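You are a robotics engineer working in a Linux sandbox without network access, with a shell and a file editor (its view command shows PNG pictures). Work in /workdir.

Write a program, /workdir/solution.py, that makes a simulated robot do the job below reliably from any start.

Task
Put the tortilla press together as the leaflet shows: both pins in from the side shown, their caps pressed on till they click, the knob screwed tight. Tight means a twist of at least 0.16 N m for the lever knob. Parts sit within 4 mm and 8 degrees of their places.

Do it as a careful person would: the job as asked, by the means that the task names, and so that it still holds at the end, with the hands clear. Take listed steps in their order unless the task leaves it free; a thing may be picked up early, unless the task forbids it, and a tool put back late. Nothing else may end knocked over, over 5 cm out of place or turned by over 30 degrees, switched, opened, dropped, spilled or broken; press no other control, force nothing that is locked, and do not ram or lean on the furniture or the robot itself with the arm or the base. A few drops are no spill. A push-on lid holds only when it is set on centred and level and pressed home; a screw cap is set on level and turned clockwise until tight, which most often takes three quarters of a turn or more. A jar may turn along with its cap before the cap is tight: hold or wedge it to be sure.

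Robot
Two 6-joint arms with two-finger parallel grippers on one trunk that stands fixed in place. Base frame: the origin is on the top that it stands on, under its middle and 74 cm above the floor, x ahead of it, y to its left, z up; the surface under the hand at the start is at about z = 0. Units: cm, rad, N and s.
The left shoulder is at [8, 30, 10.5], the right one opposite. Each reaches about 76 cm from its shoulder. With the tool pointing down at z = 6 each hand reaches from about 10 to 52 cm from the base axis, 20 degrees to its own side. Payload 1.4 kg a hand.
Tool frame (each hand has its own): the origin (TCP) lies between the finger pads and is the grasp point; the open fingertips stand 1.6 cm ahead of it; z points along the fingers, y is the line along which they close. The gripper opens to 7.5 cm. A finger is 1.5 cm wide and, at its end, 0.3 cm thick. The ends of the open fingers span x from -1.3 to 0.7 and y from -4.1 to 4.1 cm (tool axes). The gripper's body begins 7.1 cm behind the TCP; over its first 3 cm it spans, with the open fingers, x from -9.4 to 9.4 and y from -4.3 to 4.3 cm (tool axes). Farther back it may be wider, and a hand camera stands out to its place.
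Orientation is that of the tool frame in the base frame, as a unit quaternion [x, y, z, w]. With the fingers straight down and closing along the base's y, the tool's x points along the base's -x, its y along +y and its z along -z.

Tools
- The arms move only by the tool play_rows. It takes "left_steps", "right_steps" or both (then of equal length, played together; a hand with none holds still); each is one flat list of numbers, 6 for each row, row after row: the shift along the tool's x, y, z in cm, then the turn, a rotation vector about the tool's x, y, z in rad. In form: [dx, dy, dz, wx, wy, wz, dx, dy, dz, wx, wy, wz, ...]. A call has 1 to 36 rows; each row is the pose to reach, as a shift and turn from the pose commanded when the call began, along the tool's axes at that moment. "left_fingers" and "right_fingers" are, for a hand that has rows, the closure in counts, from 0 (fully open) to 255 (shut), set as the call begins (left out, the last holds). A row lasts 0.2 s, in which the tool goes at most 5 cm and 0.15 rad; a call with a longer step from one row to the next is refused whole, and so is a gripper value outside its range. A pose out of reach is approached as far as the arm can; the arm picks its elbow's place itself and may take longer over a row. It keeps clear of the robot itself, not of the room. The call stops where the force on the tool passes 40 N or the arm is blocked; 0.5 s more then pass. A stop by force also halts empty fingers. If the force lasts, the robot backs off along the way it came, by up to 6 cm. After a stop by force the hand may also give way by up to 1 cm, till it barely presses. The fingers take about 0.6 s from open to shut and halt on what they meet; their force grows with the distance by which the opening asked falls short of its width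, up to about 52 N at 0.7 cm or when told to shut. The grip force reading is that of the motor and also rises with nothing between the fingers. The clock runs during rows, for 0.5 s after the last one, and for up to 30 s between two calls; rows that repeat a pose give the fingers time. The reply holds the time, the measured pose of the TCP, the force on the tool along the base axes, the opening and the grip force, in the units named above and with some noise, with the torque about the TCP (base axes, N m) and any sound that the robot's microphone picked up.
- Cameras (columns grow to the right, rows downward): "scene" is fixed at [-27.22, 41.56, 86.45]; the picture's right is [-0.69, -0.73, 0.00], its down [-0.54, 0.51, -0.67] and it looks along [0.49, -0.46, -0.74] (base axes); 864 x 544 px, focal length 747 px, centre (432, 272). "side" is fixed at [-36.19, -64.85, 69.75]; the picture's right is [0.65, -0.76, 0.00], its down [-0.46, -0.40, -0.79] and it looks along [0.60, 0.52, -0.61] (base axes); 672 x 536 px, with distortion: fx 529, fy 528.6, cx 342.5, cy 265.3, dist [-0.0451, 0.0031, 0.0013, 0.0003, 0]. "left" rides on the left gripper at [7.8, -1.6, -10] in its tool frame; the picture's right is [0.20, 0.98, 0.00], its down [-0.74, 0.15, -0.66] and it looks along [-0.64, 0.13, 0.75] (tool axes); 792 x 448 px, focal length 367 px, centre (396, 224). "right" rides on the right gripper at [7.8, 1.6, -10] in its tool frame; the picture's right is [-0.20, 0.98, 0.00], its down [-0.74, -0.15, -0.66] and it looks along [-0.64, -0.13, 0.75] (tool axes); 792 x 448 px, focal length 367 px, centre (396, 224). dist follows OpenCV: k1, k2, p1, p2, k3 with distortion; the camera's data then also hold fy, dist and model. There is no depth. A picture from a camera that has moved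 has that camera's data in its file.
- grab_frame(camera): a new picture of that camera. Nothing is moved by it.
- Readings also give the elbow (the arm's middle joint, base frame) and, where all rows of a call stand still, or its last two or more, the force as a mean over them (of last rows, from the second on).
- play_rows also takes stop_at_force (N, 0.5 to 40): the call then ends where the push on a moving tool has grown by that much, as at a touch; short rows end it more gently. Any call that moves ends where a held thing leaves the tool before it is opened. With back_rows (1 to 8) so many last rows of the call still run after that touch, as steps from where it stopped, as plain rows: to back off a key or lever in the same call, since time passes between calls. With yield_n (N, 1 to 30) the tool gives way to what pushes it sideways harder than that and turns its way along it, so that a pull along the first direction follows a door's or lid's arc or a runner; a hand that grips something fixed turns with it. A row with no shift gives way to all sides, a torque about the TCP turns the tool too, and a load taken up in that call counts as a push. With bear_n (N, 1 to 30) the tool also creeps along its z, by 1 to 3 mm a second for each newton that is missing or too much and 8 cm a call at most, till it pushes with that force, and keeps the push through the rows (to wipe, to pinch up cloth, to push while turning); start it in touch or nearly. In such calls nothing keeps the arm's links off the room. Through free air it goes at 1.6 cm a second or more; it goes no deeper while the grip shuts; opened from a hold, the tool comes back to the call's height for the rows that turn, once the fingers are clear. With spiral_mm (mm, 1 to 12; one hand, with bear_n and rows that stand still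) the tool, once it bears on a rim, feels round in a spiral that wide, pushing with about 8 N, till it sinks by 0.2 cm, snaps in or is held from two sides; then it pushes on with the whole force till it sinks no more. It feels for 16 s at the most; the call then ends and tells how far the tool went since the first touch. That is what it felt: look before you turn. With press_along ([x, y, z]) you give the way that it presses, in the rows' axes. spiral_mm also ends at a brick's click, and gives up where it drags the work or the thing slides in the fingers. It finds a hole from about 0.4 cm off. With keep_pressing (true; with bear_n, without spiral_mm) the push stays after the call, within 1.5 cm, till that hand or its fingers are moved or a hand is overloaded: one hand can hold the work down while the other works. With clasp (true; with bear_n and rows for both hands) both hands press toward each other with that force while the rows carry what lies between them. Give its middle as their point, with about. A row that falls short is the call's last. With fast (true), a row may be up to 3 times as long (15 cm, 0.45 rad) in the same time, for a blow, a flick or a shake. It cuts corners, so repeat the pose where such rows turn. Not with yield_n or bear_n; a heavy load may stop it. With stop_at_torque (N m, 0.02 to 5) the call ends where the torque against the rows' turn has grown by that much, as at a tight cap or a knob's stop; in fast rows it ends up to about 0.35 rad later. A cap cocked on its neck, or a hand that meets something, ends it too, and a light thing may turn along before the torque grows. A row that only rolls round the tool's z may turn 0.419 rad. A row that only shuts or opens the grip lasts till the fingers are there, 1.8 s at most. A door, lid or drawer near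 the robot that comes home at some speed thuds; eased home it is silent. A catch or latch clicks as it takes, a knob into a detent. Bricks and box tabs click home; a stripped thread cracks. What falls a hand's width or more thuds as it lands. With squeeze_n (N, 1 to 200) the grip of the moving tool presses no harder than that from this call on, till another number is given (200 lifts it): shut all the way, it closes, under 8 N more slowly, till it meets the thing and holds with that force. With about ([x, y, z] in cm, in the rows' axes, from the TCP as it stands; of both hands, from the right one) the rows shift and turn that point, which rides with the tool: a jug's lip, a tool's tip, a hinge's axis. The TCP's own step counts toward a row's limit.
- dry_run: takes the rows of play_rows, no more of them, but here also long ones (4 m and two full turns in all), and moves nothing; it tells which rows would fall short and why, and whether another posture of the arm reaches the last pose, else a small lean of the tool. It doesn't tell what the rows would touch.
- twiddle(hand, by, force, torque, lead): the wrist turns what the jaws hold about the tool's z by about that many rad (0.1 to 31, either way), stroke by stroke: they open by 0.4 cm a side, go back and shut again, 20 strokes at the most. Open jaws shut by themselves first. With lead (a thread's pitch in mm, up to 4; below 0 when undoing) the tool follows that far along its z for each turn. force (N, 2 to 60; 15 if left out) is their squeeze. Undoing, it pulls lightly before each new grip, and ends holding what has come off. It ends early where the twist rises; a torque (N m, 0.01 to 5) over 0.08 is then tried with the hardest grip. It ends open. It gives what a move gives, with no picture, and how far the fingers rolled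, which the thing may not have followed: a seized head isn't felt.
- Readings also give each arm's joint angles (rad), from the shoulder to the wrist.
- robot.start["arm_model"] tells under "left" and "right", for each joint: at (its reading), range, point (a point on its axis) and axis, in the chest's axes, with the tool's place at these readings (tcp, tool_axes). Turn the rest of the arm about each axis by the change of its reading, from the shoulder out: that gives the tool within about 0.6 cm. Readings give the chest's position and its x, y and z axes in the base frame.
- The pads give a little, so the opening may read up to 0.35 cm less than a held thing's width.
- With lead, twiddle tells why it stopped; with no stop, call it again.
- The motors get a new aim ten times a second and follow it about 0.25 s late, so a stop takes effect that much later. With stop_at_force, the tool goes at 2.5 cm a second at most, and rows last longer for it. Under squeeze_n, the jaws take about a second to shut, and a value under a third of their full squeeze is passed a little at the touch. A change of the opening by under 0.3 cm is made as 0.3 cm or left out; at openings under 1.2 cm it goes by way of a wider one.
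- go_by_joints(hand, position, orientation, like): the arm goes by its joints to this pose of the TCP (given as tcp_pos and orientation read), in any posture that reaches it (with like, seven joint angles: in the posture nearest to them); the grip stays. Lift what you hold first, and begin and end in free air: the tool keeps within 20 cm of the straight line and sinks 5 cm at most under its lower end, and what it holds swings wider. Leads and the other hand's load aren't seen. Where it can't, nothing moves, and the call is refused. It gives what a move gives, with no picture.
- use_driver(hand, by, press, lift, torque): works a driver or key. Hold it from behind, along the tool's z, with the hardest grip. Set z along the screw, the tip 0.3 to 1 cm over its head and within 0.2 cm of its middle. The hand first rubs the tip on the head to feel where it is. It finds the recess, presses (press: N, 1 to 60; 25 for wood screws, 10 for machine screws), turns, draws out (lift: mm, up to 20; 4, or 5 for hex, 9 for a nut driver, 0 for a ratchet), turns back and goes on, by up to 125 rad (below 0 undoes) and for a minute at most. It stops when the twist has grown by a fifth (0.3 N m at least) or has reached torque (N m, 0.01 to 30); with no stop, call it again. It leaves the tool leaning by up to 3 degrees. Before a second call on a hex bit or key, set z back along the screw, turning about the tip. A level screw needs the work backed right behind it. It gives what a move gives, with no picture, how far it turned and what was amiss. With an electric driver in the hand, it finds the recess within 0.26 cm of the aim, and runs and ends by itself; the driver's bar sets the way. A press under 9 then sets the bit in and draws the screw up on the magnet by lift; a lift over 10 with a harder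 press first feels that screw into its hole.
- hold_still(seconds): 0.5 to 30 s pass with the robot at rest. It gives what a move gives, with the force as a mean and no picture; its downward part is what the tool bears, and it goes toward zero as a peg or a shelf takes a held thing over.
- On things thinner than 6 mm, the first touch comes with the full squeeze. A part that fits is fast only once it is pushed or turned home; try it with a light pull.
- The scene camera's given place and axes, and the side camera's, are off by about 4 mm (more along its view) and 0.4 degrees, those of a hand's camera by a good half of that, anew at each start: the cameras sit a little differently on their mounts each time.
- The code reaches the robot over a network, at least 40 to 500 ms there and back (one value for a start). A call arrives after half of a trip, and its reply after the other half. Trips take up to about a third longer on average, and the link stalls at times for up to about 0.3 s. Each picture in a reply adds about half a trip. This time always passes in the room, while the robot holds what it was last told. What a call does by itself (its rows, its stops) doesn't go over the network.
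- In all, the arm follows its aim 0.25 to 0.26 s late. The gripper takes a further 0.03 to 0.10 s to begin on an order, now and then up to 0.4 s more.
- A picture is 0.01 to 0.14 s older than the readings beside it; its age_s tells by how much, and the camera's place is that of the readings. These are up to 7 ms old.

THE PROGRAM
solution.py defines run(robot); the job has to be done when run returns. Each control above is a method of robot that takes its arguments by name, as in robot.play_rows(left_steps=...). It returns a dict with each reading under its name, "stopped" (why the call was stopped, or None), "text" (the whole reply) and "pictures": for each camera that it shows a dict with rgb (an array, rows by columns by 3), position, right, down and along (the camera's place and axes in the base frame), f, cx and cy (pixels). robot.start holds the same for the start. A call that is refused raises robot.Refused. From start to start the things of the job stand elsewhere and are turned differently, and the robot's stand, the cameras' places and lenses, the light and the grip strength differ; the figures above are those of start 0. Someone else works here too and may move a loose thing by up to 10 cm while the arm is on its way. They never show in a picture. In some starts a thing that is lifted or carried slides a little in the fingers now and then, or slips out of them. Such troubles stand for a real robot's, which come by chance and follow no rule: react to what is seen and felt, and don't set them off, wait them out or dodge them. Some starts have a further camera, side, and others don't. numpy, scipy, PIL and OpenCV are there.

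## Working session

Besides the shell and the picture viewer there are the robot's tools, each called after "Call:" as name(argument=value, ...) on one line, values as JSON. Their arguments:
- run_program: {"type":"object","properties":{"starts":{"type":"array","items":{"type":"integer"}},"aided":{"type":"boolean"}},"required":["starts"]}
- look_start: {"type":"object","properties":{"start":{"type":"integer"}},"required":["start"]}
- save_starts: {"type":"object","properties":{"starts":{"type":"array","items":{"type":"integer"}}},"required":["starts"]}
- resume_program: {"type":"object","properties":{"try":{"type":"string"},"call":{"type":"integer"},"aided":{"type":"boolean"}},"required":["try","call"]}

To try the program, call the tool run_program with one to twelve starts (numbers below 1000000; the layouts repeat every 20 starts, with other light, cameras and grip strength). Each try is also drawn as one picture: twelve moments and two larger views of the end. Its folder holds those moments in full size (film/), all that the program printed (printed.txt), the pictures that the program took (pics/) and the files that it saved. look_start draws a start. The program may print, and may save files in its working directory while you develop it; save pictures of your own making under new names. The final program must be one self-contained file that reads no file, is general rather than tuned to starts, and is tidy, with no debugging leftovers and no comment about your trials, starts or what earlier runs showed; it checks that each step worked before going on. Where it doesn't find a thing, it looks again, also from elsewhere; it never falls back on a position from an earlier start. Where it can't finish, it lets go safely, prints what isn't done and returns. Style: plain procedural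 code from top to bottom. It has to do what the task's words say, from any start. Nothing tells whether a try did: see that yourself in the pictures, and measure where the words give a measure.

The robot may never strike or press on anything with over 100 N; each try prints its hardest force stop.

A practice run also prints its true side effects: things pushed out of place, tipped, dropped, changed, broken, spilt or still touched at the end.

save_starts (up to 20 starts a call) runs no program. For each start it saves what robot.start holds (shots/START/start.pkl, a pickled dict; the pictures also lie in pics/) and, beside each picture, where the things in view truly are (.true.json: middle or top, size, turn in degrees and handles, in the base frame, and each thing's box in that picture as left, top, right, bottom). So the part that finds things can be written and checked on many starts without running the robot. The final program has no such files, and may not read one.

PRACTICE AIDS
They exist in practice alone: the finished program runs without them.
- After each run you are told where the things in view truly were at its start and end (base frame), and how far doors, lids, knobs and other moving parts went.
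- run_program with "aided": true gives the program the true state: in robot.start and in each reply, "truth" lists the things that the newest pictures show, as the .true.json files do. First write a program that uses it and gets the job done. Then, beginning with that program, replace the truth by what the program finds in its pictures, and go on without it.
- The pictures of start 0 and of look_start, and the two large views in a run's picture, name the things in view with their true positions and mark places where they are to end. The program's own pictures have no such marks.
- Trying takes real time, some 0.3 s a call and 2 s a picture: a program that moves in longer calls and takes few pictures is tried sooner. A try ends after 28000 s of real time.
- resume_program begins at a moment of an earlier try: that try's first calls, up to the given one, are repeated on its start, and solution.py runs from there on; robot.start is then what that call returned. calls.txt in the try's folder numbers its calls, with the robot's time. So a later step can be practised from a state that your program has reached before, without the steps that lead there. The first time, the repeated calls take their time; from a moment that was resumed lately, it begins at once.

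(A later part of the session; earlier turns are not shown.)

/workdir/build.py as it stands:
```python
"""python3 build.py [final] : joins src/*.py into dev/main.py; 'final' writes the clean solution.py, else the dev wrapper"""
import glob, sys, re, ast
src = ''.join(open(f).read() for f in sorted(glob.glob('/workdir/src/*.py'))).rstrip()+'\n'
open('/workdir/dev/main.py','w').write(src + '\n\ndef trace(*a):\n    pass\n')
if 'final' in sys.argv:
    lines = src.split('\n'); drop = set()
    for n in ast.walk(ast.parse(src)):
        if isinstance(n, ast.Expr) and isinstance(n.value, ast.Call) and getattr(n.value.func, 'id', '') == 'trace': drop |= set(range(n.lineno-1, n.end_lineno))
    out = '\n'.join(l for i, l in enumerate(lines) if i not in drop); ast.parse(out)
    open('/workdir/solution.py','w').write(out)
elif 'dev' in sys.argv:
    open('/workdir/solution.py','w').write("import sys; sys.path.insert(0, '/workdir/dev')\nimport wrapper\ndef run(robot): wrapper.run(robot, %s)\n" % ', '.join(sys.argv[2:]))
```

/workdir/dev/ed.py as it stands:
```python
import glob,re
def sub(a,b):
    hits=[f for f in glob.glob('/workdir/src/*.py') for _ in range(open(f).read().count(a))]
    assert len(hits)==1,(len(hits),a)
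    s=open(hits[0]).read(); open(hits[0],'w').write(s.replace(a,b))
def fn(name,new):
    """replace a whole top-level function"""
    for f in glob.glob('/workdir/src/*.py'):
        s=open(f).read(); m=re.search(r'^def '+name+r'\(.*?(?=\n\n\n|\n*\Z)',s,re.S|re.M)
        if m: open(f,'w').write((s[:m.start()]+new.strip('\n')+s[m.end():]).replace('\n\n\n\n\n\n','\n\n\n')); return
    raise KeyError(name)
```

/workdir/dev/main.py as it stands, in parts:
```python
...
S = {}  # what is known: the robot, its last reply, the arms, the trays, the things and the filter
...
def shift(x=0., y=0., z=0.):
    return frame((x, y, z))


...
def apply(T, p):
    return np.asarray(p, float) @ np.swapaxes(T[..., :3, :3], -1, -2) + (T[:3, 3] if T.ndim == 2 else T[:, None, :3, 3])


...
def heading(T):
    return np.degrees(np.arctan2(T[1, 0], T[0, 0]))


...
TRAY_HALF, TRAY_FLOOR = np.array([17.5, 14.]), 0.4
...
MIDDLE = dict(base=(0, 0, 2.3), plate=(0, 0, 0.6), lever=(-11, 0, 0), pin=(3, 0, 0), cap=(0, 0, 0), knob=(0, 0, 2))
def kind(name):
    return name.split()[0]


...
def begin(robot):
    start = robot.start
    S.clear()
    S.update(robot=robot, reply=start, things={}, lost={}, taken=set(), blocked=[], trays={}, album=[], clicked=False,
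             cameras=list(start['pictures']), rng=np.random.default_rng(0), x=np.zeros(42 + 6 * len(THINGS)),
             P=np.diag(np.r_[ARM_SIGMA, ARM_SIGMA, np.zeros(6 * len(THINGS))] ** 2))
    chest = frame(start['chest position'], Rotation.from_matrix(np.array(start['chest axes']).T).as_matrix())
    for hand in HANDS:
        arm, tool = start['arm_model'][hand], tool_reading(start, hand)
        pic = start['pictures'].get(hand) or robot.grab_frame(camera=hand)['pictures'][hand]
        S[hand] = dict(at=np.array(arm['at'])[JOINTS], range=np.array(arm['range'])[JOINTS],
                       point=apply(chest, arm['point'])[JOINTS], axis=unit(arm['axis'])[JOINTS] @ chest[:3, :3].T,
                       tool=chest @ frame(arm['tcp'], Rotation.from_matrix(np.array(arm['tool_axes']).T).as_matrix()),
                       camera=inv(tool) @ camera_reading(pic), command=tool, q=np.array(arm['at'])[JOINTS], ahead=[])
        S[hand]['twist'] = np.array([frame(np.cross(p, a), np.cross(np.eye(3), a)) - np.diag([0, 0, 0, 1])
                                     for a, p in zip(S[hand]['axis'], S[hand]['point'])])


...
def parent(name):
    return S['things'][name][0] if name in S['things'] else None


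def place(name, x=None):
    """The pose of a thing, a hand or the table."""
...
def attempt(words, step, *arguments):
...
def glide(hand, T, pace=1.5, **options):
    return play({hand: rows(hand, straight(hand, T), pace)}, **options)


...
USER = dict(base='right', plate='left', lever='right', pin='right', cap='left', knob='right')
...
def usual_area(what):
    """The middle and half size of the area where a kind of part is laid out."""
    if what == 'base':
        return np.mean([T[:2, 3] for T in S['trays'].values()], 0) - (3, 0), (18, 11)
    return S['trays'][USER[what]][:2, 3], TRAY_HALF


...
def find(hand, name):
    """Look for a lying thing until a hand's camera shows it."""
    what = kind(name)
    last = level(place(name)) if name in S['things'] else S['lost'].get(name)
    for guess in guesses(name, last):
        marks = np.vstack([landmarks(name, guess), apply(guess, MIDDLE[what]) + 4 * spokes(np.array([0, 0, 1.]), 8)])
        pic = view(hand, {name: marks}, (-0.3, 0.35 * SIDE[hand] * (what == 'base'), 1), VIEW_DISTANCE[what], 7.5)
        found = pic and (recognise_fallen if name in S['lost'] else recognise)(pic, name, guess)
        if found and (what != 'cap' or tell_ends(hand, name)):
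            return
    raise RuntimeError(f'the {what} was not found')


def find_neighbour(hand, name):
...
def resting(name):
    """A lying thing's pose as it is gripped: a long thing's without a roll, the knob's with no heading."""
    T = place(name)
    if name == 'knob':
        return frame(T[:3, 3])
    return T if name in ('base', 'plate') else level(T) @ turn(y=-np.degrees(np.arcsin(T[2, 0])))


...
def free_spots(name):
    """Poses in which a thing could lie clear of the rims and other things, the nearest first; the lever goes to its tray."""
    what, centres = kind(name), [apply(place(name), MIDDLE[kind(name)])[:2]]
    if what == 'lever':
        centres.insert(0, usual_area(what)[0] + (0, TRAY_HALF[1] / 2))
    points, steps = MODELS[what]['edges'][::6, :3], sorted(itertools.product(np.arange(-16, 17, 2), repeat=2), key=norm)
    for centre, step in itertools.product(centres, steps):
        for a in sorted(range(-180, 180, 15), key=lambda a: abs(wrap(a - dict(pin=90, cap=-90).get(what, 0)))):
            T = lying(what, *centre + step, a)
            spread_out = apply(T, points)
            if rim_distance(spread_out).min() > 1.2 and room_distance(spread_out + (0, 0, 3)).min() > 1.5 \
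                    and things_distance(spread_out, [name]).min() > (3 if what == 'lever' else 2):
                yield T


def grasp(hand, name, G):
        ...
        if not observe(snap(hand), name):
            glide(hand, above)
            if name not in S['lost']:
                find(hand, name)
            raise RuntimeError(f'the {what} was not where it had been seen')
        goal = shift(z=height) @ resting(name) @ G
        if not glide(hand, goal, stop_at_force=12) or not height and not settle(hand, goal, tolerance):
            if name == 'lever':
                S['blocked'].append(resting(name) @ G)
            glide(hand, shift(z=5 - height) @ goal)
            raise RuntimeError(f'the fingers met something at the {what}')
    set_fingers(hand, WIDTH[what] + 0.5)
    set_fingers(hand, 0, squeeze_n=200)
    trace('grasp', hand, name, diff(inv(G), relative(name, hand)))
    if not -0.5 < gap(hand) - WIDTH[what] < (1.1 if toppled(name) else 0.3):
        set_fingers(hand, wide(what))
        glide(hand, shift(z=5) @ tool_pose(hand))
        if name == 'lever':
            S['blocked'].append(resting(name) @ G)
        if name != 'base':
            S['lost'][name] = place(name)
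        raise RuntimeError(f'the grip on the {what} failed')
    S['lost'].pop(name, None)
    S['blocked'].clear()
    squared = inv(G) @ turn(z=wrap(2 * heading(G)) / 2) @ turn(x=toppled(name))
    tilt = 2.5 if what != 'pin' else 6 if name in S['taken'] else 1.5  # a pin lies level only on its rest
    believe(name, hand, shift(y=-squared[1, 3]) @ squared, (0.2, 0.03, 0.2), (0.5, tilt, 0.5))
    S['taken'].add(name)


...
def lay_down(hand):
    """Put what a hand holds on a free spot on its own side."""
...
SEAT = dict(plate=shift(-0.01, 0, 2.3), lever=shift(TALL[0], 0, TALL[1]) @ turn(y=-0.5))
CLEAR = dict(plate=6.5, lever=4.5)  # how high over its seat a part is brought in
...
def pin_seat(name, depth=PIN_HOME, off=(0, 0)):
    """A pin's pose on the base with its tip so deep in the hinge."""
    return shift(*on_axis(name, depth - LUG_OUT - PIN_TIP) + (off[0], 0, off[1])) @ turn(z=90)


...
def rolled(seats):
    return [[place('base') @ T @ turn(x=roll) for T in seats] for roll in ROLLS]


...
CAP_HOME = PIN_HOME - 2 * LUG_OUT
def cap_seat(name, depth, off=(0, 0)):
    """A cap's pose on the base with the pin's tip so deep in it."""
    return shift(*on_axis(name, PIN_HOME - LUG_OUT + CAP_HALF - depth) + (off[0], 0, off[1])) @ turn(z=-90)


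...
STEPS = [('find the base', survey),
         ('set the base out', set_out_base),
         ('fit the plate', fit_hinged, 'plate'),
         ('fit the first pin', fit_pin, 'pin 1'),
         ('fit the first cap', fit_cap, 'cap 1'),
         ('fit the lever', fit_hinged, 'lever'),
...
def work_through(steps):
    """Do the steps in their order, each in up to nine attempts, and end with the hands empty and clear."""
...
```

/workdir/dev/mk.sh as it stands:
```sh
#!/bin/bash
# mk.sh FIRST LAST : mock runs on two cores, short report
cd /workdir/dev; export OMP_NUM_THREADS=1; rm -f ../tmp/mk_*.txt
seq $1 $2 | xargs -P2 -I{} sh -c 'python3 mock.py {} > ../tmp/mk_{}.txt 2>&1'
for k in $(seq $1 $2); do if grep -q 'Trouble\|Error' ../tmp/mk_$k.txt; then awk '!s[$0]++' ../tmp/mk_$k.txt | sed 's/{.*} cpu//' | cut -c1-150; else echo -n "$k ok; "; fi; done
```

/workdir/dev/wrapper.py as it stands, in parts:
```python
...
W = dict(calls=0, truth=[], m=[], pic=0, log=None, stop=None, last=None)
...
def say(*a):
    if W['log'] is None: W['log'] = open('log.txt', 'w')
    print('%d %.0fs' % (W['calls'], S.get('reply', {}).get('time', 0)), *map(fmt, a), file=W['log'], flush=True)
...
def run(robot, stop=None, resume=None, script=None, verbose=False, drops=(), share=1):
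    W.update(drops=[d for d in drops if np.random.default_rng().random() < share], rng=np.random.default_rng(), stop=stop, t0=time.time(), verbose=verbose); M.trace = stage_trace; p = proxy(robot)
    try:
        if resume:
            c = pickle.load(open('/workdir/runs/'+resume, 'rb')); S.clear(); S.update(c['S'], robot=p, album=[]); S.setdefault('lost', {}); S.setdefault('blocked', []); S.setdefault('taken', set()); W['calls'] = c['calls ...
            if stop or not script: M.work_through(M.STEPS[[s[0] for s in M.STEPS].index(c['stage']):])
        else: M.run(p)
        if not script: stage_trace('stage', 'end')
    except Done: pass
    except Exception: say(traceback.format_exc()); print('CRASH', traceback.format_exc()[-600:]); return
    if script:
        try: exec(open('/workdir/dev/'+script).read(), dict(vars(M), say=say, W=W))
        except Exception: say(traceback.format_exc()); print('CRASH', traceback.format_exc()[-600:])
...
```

```bash
cd /workdir/dev && export OMP_NUM_THREADS=1; python3 - <<'EOF'
from ed import *
sub("taken=set()", "taken={}")
sub("""    S['taken'].add(name)
""", """    S['taken'].setdefault(name, apply(place(name), MIDDLE[what])[:2])
""")
sub('''    """Poses in which a thing could lie clear of the rims and other things, the nearest first; the lever goes to its tray."""
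    what, centres = kind(name), [apply(place(name), MIDDLE[kind(name)])[:2]]
    if what == 'lever':
        centres.insert(0, usual_area(what)[0] + (0, TRAY_HALF[1] / 2))
''', '''    """Poses in which a thing could lie clear of the rims and other things: first where it came from, then where it is."""
    what, centres = kind(name), [apply(place(name), MIDDLE[kind(name)])[:2]]
    if what == 'lever':
        centres.insert(0, usual_area(what)[0] + (0, TRAY_HALF[1] / 2))
    elif parent(name) == USER[what]:
        centres.insert(0, S['taken'][name])
''')
sub('''                S['blocked'].append(resting(name) @ G)
            glide(hand, shift(z=5 - height) @ goal)
''', '''                S['blocked'].append(resting(name) @ G)
            if name == 'plate':  # it may lie askew on something
                S['lost'][name] = place(name)
            glide(hand, shift(z=5 - height) @ goal)
''')
sub('''            return
    raise RuntimeError(f'the {what} was not found')
''', '''            return
    if last is not None and name != 'base':
        S['lost'][name] = last
    raise RuntimeError(f'the {what} was not found')
''')
EOF
sed -i "s/S.setdefault('taken', set())/S.setdefault('taken', {})/" wrapper.py
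cat > t_back.py <<'EOF'
def goals(name): return [[place('base') @ shift(z=z) @ SEAT[name] for z in (0, CLEAR[name])]]
def tell(name): say('LAID', name, apply(place(name), MIDDLE[kind(name)]), heading(place(name)), 'from', S['taken'][name])
def up(name, g):
    for _ in range(3):
        if attempt('up', pick_up, name, g): return
up('plate', goals('plate')); lay_down('left'); tell('plate')
up('pin 1', rolled([pin_seat('pin 1', -2), pin_seat('pin 1', 5.5)])); lay_down('right'); tell('pin 1')
up('cap 1', rolled([cap_seat('cap 1', -2), cap_seat('cap 1', CAP_HOME)])); lay_down('left'); tell('cap 1')
up('plate', goals('plate'))
keep = S['taken']['plate']; S['taken']['plate'] = S['taken']['cap 1'] + (4.5, 0)
for n in ('cap 1', 'cap 2'): S['things'].pop(n, None)
lay_down('left'); tell('plate'); S['taken']['plate'] = keep
W['stop'] = None
work_through(STEPS[2:4])
EOF
cd .. && python3 build.py && diff -r src tmp/src_v11; python3 build.py dev "stop='fit the plate', script='t_back.py'"
```

```text
diff -r src/b_state.py tmp/src_v11/b_state.py
64c64
<     S.update(robot=robot, reply=start, things={}, lost={}, taken={}, blocked=[], trays={}, album=[], clicked=False,
---
>     S.update(robot=robot, reply=start, things={}, lost={}, taken=set(), blocked=[], trays={}, album=[], clicked=False,
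diff -r src/e_handling.py tmp/src_v11/e_handling.py
198,199d197
<     if last is not None and name != 'base':
<         S['lost'][name] = last
318c316
<     """Poses in which a thing could lie clear of the rims and other things: first where it came from, then where it is."""
---
>     """Poses in which a thing could lie clear of the rims and other things, the nearest first; the lever goes to its tray."""
322,323d319
<     elif parent(name) == USER[what]:
<         centres.insert(0, S['taken'][name])
349,350d344
<             if name == 'plate':  # it may lie askew on something
<                 S['lost'][name] = place(name)
369c363
<     S['taken'].setdefault(name, apply(place(name), MIDDLE[what])[:2])
---
>     S['taken'].add(name)
```

Call:
run_program(starts=[512,503,506], aided=true)

```text
start 512: the program ran to its end; ended at 593 s after 286 calls; force stops 0; side effects: none; picture: runs/034_start512/film.png
truly, at the start (base frame, cm): press base middle [33.6, 9.3, 3.9], turned -113.0 degrees; upper press plate middle [40.4, 42.8, 2.0], turned 111.0 degrees; press lever middle [34.3, -14.2, 1.9], turned -95.0 degrees; hinge pin middle [38.3, -26.0, 1.3], turned -107.0 degrees; hinge pin middle [44.2, -26.5, 1.3], turned -107.0 degrees; lever knob middle [19.2, -28.3, 2.3], turned -132.0 degrees; pin cap middle [24.2, 38.5, 1.3], turned 171.0 degrees; pin cap middle [24.2, 32.0, 1.3], turned 171.0 degrees; blue plate tray middle [36.2, 39.5, 0.8], turned -90.0 degrees; blue lever tray middle [34.2, -21.2, 0.8], turned -95.0 degrees; yellow t-shirt middle [34.8, -48.0, 3.9], its own corners (two of the hem, then the upper outer ends) [[34.1, -52.9, 0.6], [35.8, -48.4, 0.5], [42.9, -42.7, 0.5], [24.2, -49.7, 0.5]], the middle of its top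 edge [33.8, -43.8, 1.1], 18% lying open; blue washing basket middle [34.2, -48.0, 3.5], turned -90.0 degrees; green dish towel middle [58.8, -48.4, 2.2], its own corners [[67.5, -41.9, 0.5], [50.7, -39.2, 0.5], [50.3, -53.8, 0.5], [67.5, -56.2, 0.5]], 25% lying open; grey linen basket middle [58.9, -48.0, 2.3], turned -90.0 degrees; press leaflet middle [63.8, 10.0, 13.3], turned -90.0 degrees; pink washing basket middle [34.2, 68.0, 3.5], turned -90.0 degrees
truly, at the end (base frame, cm): press base middle [28.5, 7.5, 3.9], turned -86.0 degrees; upper press plate middle [26.9, 7.4, 4.0], turned -86.0 degrees; press lever middle [34.3, -14.2, 1.9], turned -95.0 degrees; hinge pin middle [38.3, -26.0, 1.3], turned -107.0 degrees; hinge pin middle [18.3, 5.3, 3.4], turned -169.0 degrees; lever knob middle [19.2, -28.3, 2.3], turned -132.0 degrees; pin cap middle [23.3, 38.3, 1.3], turned -176.0 degrees; pin cap middle [23.8, 31.9, 1.3], turned 173.0 degrees; blue lever tray middle [34.2, -21.2, 0.8], turned -95.0 degrees; blue plate tray middle [36.2, 39.5, 0.8], turned -90.0 degrees; yellow t-shirt middle [34.8, -48.0, 3.9], its own corners (two of the hem, then the upper outer ends) [[34.1, -52.9, 0.6], [35.8, -48.4, 0.5], [42.9, -42.7, 0.5], [24.2, -49.7, 0.5]], the middle of its top edge [33.8, -43.8, 1.1], 18% lying open; blue washing basket middle [34.2, -48.0, 3.5], turned -90.0 degrees; green dish towel middle [58.8, -48.4, 2.2], its own corners [[67.5, -41.9, 0.5], [50.7, -39.2, 0.5], [50.3, -53.8, 0.5], [67.5, -56.2, 0.5]], 25% lying open; grey linen basket middle [58.9, -48.0, 2.3], turned -90.0 degrees; teal t-shirt middle [33.9, 68.7, 4.0], its own corners (two of the hem, then the upper outer ends) [[34.1, 60.9, 0.5], [33.9, 67.4, 0.5], [43.0, 73.5, 0.5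], [26.0, 62.9, 0.5]], the middle of its top edge [35.5, 76.0, 1.6], 18% lying open; pink washing basket middle [34.2, 68.0, 3.5], turned -90.0 degrees
Trouble (up): the plate slipped out of the left hand
Trouble (fit the plate): the plate slipped out of the left hand
The press is put together.

start 503: the program ran to its end; ended at 627 s after 269 calls; force stops 0; side effects: none; picture: runs/034_start503/film.png
truly, at the start (base frame, cm): press base middle [24.2, -0.5, 3.9], turned -77.0 degrees; upper press plate middle [40.3, 31.5, 2.0], turned -90.0 degrees; press lever middle [34.6, -23.0, 1.9], turned -87.0 degrees; hinge pin middle [40.2, -34.1, 1.3], turned -99.0 degrees; hinge pin middle [46.2, -33.8, 1.3], turned -99.0 degrees; lever knob middle [23.8, -36.6, 2.3], turned 94.0 degrees; pin cap middle [24.2, 28.5, 1.3], turned 172.0 degrees; pin cap middle [24.2, 22.0, 1.3], turned 172.0 degrees; blue plate tray middle [36.2, 29.5, 0.8], turned -90.0 degrees; blue lever tray middle [35.5, -29.9, 0.8], turned -87.0 degrees; yellow t-shirt middle [34.8, -58.0, 3.9], its own corners (two of the hem, then the upper outer ends) [[34.1, -62.9, 0.6], [35.8, -58.4, 0.5], [42.9, -52.7, 0.5], [24.2, -59.7, 0.5]], the middle of its top edge [33.8, -53.8, 1.1], 18% lying open; pink washing basket middle [34.2, 58.0, 3.5], turned -90.0 degrees; teal t-shirt middle [33.9, 58.7, 4.0], its own corners (two of the hem, then the upper outer ends) [[34.1, 50.9, 0.5], [33.9, 57.4, 0.5], [43.0, 63.5, 0.5], [26.0, 52.9, 0.5]], the middle of its top edge [35.5, 66.0, 1.6], 18% lying open; blue washing basket middle [34.2, -58.0, 3.5], turned -90.0 degrees; orange napkin middle [58.6, 58.0, 2.0], its own corners [[50.4, 63.6, 0.5], [53.0, 50.0, 0.5], [64.2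, 49.1, 2.7], [67.5, 66.1, 2.2]], 31% lying open; white linen basket middle [58.9, 58.0, 2.3], turned -90.0 degrees
truly, at the end (base frame, cm): press base middle [27.2, 0.0, 3.9], turned -91.0 degrees; upper press plate middle [25.6, 0.0, 4.0], turned -91.0 degrees; press lever middle [34.6, -23.0, 1.9], turned -87.0 degrees; hinge pin middle [40.2, -34.1, 1.3], turned -99.0 degrees; hinge pin middle [16.8, -1.1, 3.4], turned -150.0 degrees; lever knob middle [27.8, -31.9, 2.3], turned 97.0 degrees; pin cap middle [23.5, 28.6, 1.3], turned 172.0 degrees; pin cap middle [23.8, 21.7, 1.3], turned 176.0 degrees; blue lever tray middle [35.5, -29.9, 0.8], turned -87.0 degrees; blue plate tray middle [36.2, 29.5, 0.8], turned -90.0 degrees; yellow t-shirt middle [34.8, -58.0, 3.9], its own corners (two of the hem, then the upper outer ends) [[34.1, -62.9, 0.6], [35.8, -58.4, 0.5], [42.9, -52.7, 0.5], [24.2, -59.7, 0.5]], the middle of its top edge [33.8, -53.8, 1.1], 18% lying open; teal t-shirt middle [33.9, 58.7, 4.0], its own corners (two of the hem, then the upper outer ends) [[34.1, 50.9, 0.5], [33.9, 57.4, 0.5], [43.0, 63.5, 0.5], [26.0, 52.9, 0.5]], the middle of its top edge [35.5, 66.0, 1.6], 18% lying open; blue washing basket middle [34.2, -58.0, 3.5], turned -90.0 degrees; pink washing basket middle [34.2, 58.0, 3.5], turned -90.0 degrees; orange napkin middle [58.6, 58.0, 2.0], its own corners [[50.4, 63.6, 0.5], [53.0, 50.0, 0.5], [64.2, 49.1, 2.7], [67.5, 66.1, 2.2]], 31% lying open; green dish towel middle [58.8, -58.4, 2.2], its own corners [[67.5, -51.9, 0.5], [50.7, -49.2, 0.5], [50.3, -63.8, 0.5], [67.5, -66.2, 0.5]], 25% lying open
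Trouble (fit the plate): the fingers met something at the plate
The press is put together.

start 506: the program ran to its end; ended at 597 s after 281 calls; force stops 0; side effects: none; picture: runs/034_start506/film.png
truly, at the start (base frame, cm): press base middle [32.2, 8.6, 3.9], turned -73.0 degrees; upper press plate middle [39.7, 34.8, 2.0], turned -34.0 degrees; press lever middle [34.7, -13.1, 1.9], turned -91.0 degrees; hinge pin middle [39.6, -24.6, 1.3], turned -102.0 degrees; hinge pin middle [45.6, -24.6, 1.3], turned -102.0 degrees; lever knob middle [24.5, -27.1, 2.3], turned -104.0 degrees; pin cap middle [23.3, 38.1, 1.3], turned 172.0 degrees; pin cap middle [23.3, 31.6, 1.3], turned 172.0 degrees; blue plate tray middle [35.4, 39.1, 0.8], turned -91.0 degrees; blue lever tray middle [35.1, -20.1, 0.8], turned -91.0 degrees; yellow t-shirt middle [34.8, -48.0, 3.9], its own corners (two of the hem, then the upper outer ends) [[34.1, -52.9, 0.6], [35.8, -48.4, 0.5], [42.9, -42.7, 0.5], [24.2, -49.7, 0.5]], the middle of its top edge [33.8, -43.8, 1.1], 18% lying open; blue washing basket middle [34.2, -48.0, 3.5], turned -90.0 degrees; green dish towel middle [58.8, -48.4, 2.2], its own corners [[67.5, -41.9, 0.5], [50.7, -39.2, 0.5], [50.3, -53.8, 0.5], [67.5, -56.2, 0.5]], 25% lying open; grey linen basket middle [58.9, -48.0, 2.3], turned -90.0 degrees; press leaflet middle [63.8, 10.0, 13.3], turned -90.0 degrees; pink washing basket middle [34.2, 68.0, 3.5], turned -90.0 degrees
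truly, at the end (base frame, cm): press base middle [29.2, 4.7, 3.9], turned -90.0 degrees; upper press plate middle [27.7, 4.6, 4.0], turned -90.0 degrees; press lever middle [34.7, -13.1, 1.9], turned -91.0 degrees; hinge pin middle [19.0, 3.6, 3.4], turned -66.0 degrees; hinge pin middle [45.6, -24.6, 1.3], turned -102.0 degrees; lever knob middle [24.5, -27.1, 2.3], turned -104.0 degrees; pin cap middle [23.0, 38.7, 1.3], turned -176.0 degrees; pin cap middle [22.9, 31.3, 1.3], turned 172.0 degrees; blue plate tray middle [35.3, 39.1, 0.8], turned -91.0 degrees; blue lever tray middle [35.1, -20.1, 0.8], turned -91.0 degrees; yellow t-shirt middle [34.8, -48.0, 3.9], its own corners (two of the hem, then the upper outer ends) [[34.1, -52.9, 0.6], [35.8, -48.4, 0.5], [42.9, -42.7, 0.5], [24.2, -49.7, 0.5]], the middle of its top edge [33.8, -43.8, 1.1], 18% lying open; blue washing basket middle [34.2, -48.0, 3.5], turned -90.0 degrees; green dish towel middle [58.8, -48.4, 2.2], its own corners [[67.5, -41.9, 0.5], [50.7, -39.2, 0.5], [50.3, -53.8, 0.5], [67.5, -56.2, 0.5]], 25% lying open; grey linen basket middle [58.9, -48.0, 2.3], turned -90.0 degrees; press leaflet middle [63.8, 10.0, 13.3], turned -90.0 degrees; teal t-shirt middle [33.9, 68.7, 4.0], its own corners (two of the hem, then the upper outer ends) [[34.1, 60.9, 0.5], [33.9, 67.4, 0.5], [43.0, 73.5, 0.5], [26.0, 62.9, 0.5]], the middle of its top edge [35.5, 76.0, 1.6], 18% lying open
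Trouble (fit the plate): the plate was not where it had been seen
Trouble (fit the plate): the fingers met something at the plate
The press is put together.
```

```bash
cd /workdir; cp tmp/solution_v11.py solution.py; for s in 512 503 506; do echo == $s; cat runs/034_start$s/printed.txt | tail -12; grep -E "LAID|STAGE|TROUBLE|fell|grasp|relocate|REL|UNSEEN|play.*stop" runs/034_start$s/log.txt | sed -n '/fit the plate/,$p' | cut -c1-190; done
```

```text
== 512
Trouble (up): the plate slipped out of the left hand
Trouble (fit the plate): the plate slipped out of the left hand
The press is put together.
47 88s STAGE fit the plate wall 121 cpu 25
47 88s relocate left -0.70 0 [40.25 41.04 1.00] -45.00
56 105s  grasp left plate [0.03 -0.01 0.06] [0.26 0.06 -0.00] gap 1.18 59.80
57 108s   play ['left'] {} ['stopped in row 6 (left hand): the held thing left the tool; the commanded pose is now the measured one']
58 109s TROUBLE the plate slipped out of the left hand
65 123s fell 0.70 [40.55 41.03 0.39] [0.01 -0.02 1.00] -160.48
65 123s relocate left -0.70 0 [40.56 41.01 1.00] -45.00
74 150s  grasp left plate [-0.06 -0.05 -0.04] [0.17 -0.30 -0.03] gap 1.18 60.10
91 183s  grasp left plate [0.04 -0.03 -0.05] [0.10 -0.15 -0.34] gap 1.18 59.80
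101 202s LAID plate [40.67 41.10 1.00] 0.14 from [40.54 40.97]
106 209s  obs p35 r pin 1 0.42/0.43/0.28 new UNSEEN sur 3 d 0.55 8.8 r 25 
117 230s  grasp right pin 1 [0.04 -0.06 -0.10] [0.15 0.25 -0.13] gap 1.63 59.50
126 248s LAID pin 1 [42.81 -28.78 1.27] 89.55 from [42.80 -28.69]
144 279s  grasp left cap 1 [0.07 0.07 -0.01] [-0.12 0.12 -0.01] gap 1.66 60.10
153 296s LAID cap 1 [25.39 37.58 1.25] -74.90 from [25.28 37.54]
161 310s  grasp left plate [0.09 -0.09 0.11] [0.21 0.10 0.18] gap 1.18 60.10
172 331s LAID plate [31.61 37.31 1.00] -45.03 from [29.78 37.54]
173 332s REL plate [3.66 31.50 -0.80] -48 lever [3.89 -22.12 -2.00] -10 knob [-12.38 -34.85 -1.60] -47 base [28.5, 7.5, 3.9] 5.00
173 332s STAGE fit the plate wall 448 cpu 56
185 354s  grasp left plate [-0.16 0.27 0.25] [-0.47 -0.39 -0.01] gap 1.18 60.30
188 359s   play ['left'] {} ['stopped in row 4 (left hand): the held thing left the tool; the commanded pose is now the measured one']
189 360s TROUBLE the plate slipped out of the left hand
199 382s fell 0.71 [32.42 36.67 1.12] [-0.09 -0.07 0.99] -46.56
208 409s  grasp left plate [-0.06 -0.00 -0.04] [-0.09 0.06 0.04] gap 1.18 60.20
236 483s REL plate [-1.61 -0.06 0.10] 0 lever [3.89 -22.12 -2.00] -10 knob [-12.38 -34.85 -1.60] -47 base [28.5, 7.5, 3.9] 5.00
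236 483s STAGE fit the first pin wall 679 cpu 89
247 505s  grasp right pin 1 [0.00 -0.04 0.02] [-0.02 -0.06 -0.18] gap 1.63 60.30
== 503
Trouble (fit the plate): the fingers met something at the plate
The press is put together.
48 96s STAGE fit the plate wall 128 cpu 25
57 114s  grasp left plate [-0.04 -0.04 0.02] [0.04 -0.12 -0.07] gap 1.19 57.90
67 134s LAID plate [42.13 31.38 1.00] -0.21 from [42.08 31.28]
83 165s  grasp right pin 1 [-0.06 -0.08 0.00] [0.07 -0.04 -0.21] gap 1.65 57.70
92 183s LAID pin 1 [45.98 -34.74 1.27] 90.00 from [45.95 -34.66]
109 213s  grasp left cap 1 [-0.05 0.04 -0.04] [0.05 -0.01 0.03] gap 1.65 57.30
118 231s LAID cap 1 [24.51 28.58 1.25] -89.83 from [24.34 28.49]
126 247s  grasp left plate [0.14 -0.06 0.01] [-0.09 -0.04 0.11] gap 1.19 57.50
138 273s LAID plate [31.00 28.20 1.00] -45.02 from [28.84 28.49]
139 274s REL plate [1.68 29.53 -0.80] -43 lever [7.80 -22.87 -2.00] 4 knob [1.16 -31.88 -1.60] 188 base [27.2, 0.0, 3.9] -1.00
139 274s STAGE fit the plate wall 358 cpu 36
149 293s TROUBLE the fingers met something at the plate
159 317s fell 0.71 [30.42 28.41 1.14] [-0.08 -0.09 0.99] -45.30
168 346s  grasp left plate [-0.04 -0.06 0.10] [0.18 -0.59 -0.00] gap 1.19 58.00
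196 421s REL plate [-1.60 -0.03 0.10] 0 lever [7.80 -22.87 -2.00] 4 knob [1.16 -31.88 -1.60] 188 base [27.2, 0.0, 3.9] -1.00
196 421s STAGE fit the first pin wall 587 cpu 67
207 445s  grasp right pin 1 [-0.03 -0.05 0.00] [0.06 0.06 -0.08] gap 1.65 57.50
== 506
Trouble (fit the plate): the plate was not where it had been seen
Trouble (fit the plate): the fingers met something at the plate
The press is put together.
48 90s STAGE fit the plate wall 126 cpu 25
58 109s  grasp left plate [-0.07 0.05 -0.12] [0.15 -0.08 -0.06] gap 1.17 53.50
68 128s LAID plate [39.90 36.49 1.00] -0.24 from [40.02 36.52]
83 154s  grasp right pin 1 [-0.04 -0.07 -0.06] [0.06 0.01 -0.26] gap 1.62 54.20
92 171s LAID pin 1 [39.59 -24.81 1.27] 75.08 from [39.68 -24.77]
113 212s  grasp left cap 1 [0.07 -0.18 0.02] [-0.04 0.02 0.05] gap 1.65 53.80
122 229s LAID cap 1 [22.82 38.64 1.25] -75.13 from [22.69 38.55]
130 243s  grasp left plate [0.14 -0.04 0.15] [0.13 0.11 0.03] gap 1.17 53.80
141 266s LAID plate [29.26 38.60 1.00] -44.90 from [27.19 38.55]
142 267s REL plate [-0.50 34.60 -0.80] -46 lever [5.50 -17.80 -2.00] -1 knob [-4.70 -31.80 -1.60] -14 base [29.2, 4.7, 3.9] 0.00
142 267s STAGE fit the plate wall 359 cpu 36
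147 272s  obs p43 l plate 0.31/0.38  UNSEEN sur 3 d 0.11 0.2 r 17 err[-0.80 0.96 -1.08] yaw 0.6
151 278s  obs p44 l plate 0.59/0.50/0.39/0.27 new UNSEEN sur 13 d 0.38 6.0 r 24 err[-0.81 0.96 -1.08] yaw 0.6
155 283s  obs p47 l plate 0.45/0.53/0.24/0.57 new UNSEEN sur 100 d 1.07 8.3 r 23 err[-0.82 0.97 -1.08] yaw 0.6
159 289s  obs p50 l plate 0.35/0.43/0.21/0.26 new UNSEEN sur 10 d 0.42 9.3 r 24 err[-0.82 0.97 -1.08] yaw 0.6
161 294s TROUBLE the plate was not where it had been seen
174 322s TROUBLE the fingers met something at the plate
184 344s fell 0.72 [28.83 38.88 1.12] [-0.07 -0.11 0.99] -45.96
193 371s  grasp left plate [-0.05 0.13 -0.07] [0.12 -0.16 -0.03] gap 1.17 53.80
222 450s REL plate [-1.50 -0.10 0.10] 0 lever [5.50 -17.80 -2.00] -1 knob [-4.70 -31.80 -1.60] -14 base [29.2, 4.7, 3.9] 0.00
222 450s STAGE fit the first pin wall 647 cpu 84
233 472s  grasp right pin 1 [-0.02 0.07 0.01] [-0.09 0.06 -0.04] gap 1.65 54.50
```

```bash
cd /workdir && export OMP_NUM_THREADS=1; python3 build.py final && python3 dev/lint.py; cp solution.py tmp/solution_v12.py; rm -rf tmp/src_v12; cp -r src tmp/src_v12; grep -nE "trace|open\(|pickle|truth|workdir|trial|earlier run|TODO" solution.py; sed -n 1,30p solution.py; timeout 400 dev/mk.sh 0 5
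```

```text
unused top ['run']
undefined in attempt {'trouble'}
2316 lines; longest 127 over 130: 0
['    loose = np.degrees(np.sqrt(np.trace(cov[3:, 3:]))) > 3']
701:    loose = np.degrees(np.sqrt(np.trace(cov[3:, 3:]))) > 3
"""Put the tortilla press together in the leaflet's order: plate, pin, cap, lever, pin, cap, knob.

Every part has a solid model whose edges are fitted to the hand cameras' pictures. One Kalman filter
turns these fits into the parts' places and the errors of the arms' readings. While one hand fits a
part, the other one watches. Lengths are in cm, angles in degrees unless they are joint angles.
"""
import itertools

import cv2
import numpy as np
from numpy.linalg import inv, norm
from scipy.spatial import ConvexHull
from scipy.spatial.transform import Rotation

HANDS = ('left', 'right')
OTHER = {'left': 'right', 'right': 'left'}
SIDE = {'left': 1, 'right': -1}
S = {}  # what is known: the robot, its last reply, the arms, the trays, the things and the filter


# ---------------------------------------------------------------- poses

def unit(v):
    v = np.asarray(v, float)
    return v / np.maximum(norm(v, axis=-1, keepdims=True), 1e-12)


def rotm(w):
    return cv2.Rodrigues(np.array(w, float))[0]

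0 ok; 1 ok; 2 ok; 3 ok; 4 ok; 5 ok; 
```

```bash
cd /workdir; cmp solution.py tmp/solution_v12.py && echo "solution.py is the new self-contained build"; ls runs | tail -5
```

```text
solution.py is the new self-contained build
033_start503
033_start512
034_start503
034_start506
034_start512
```

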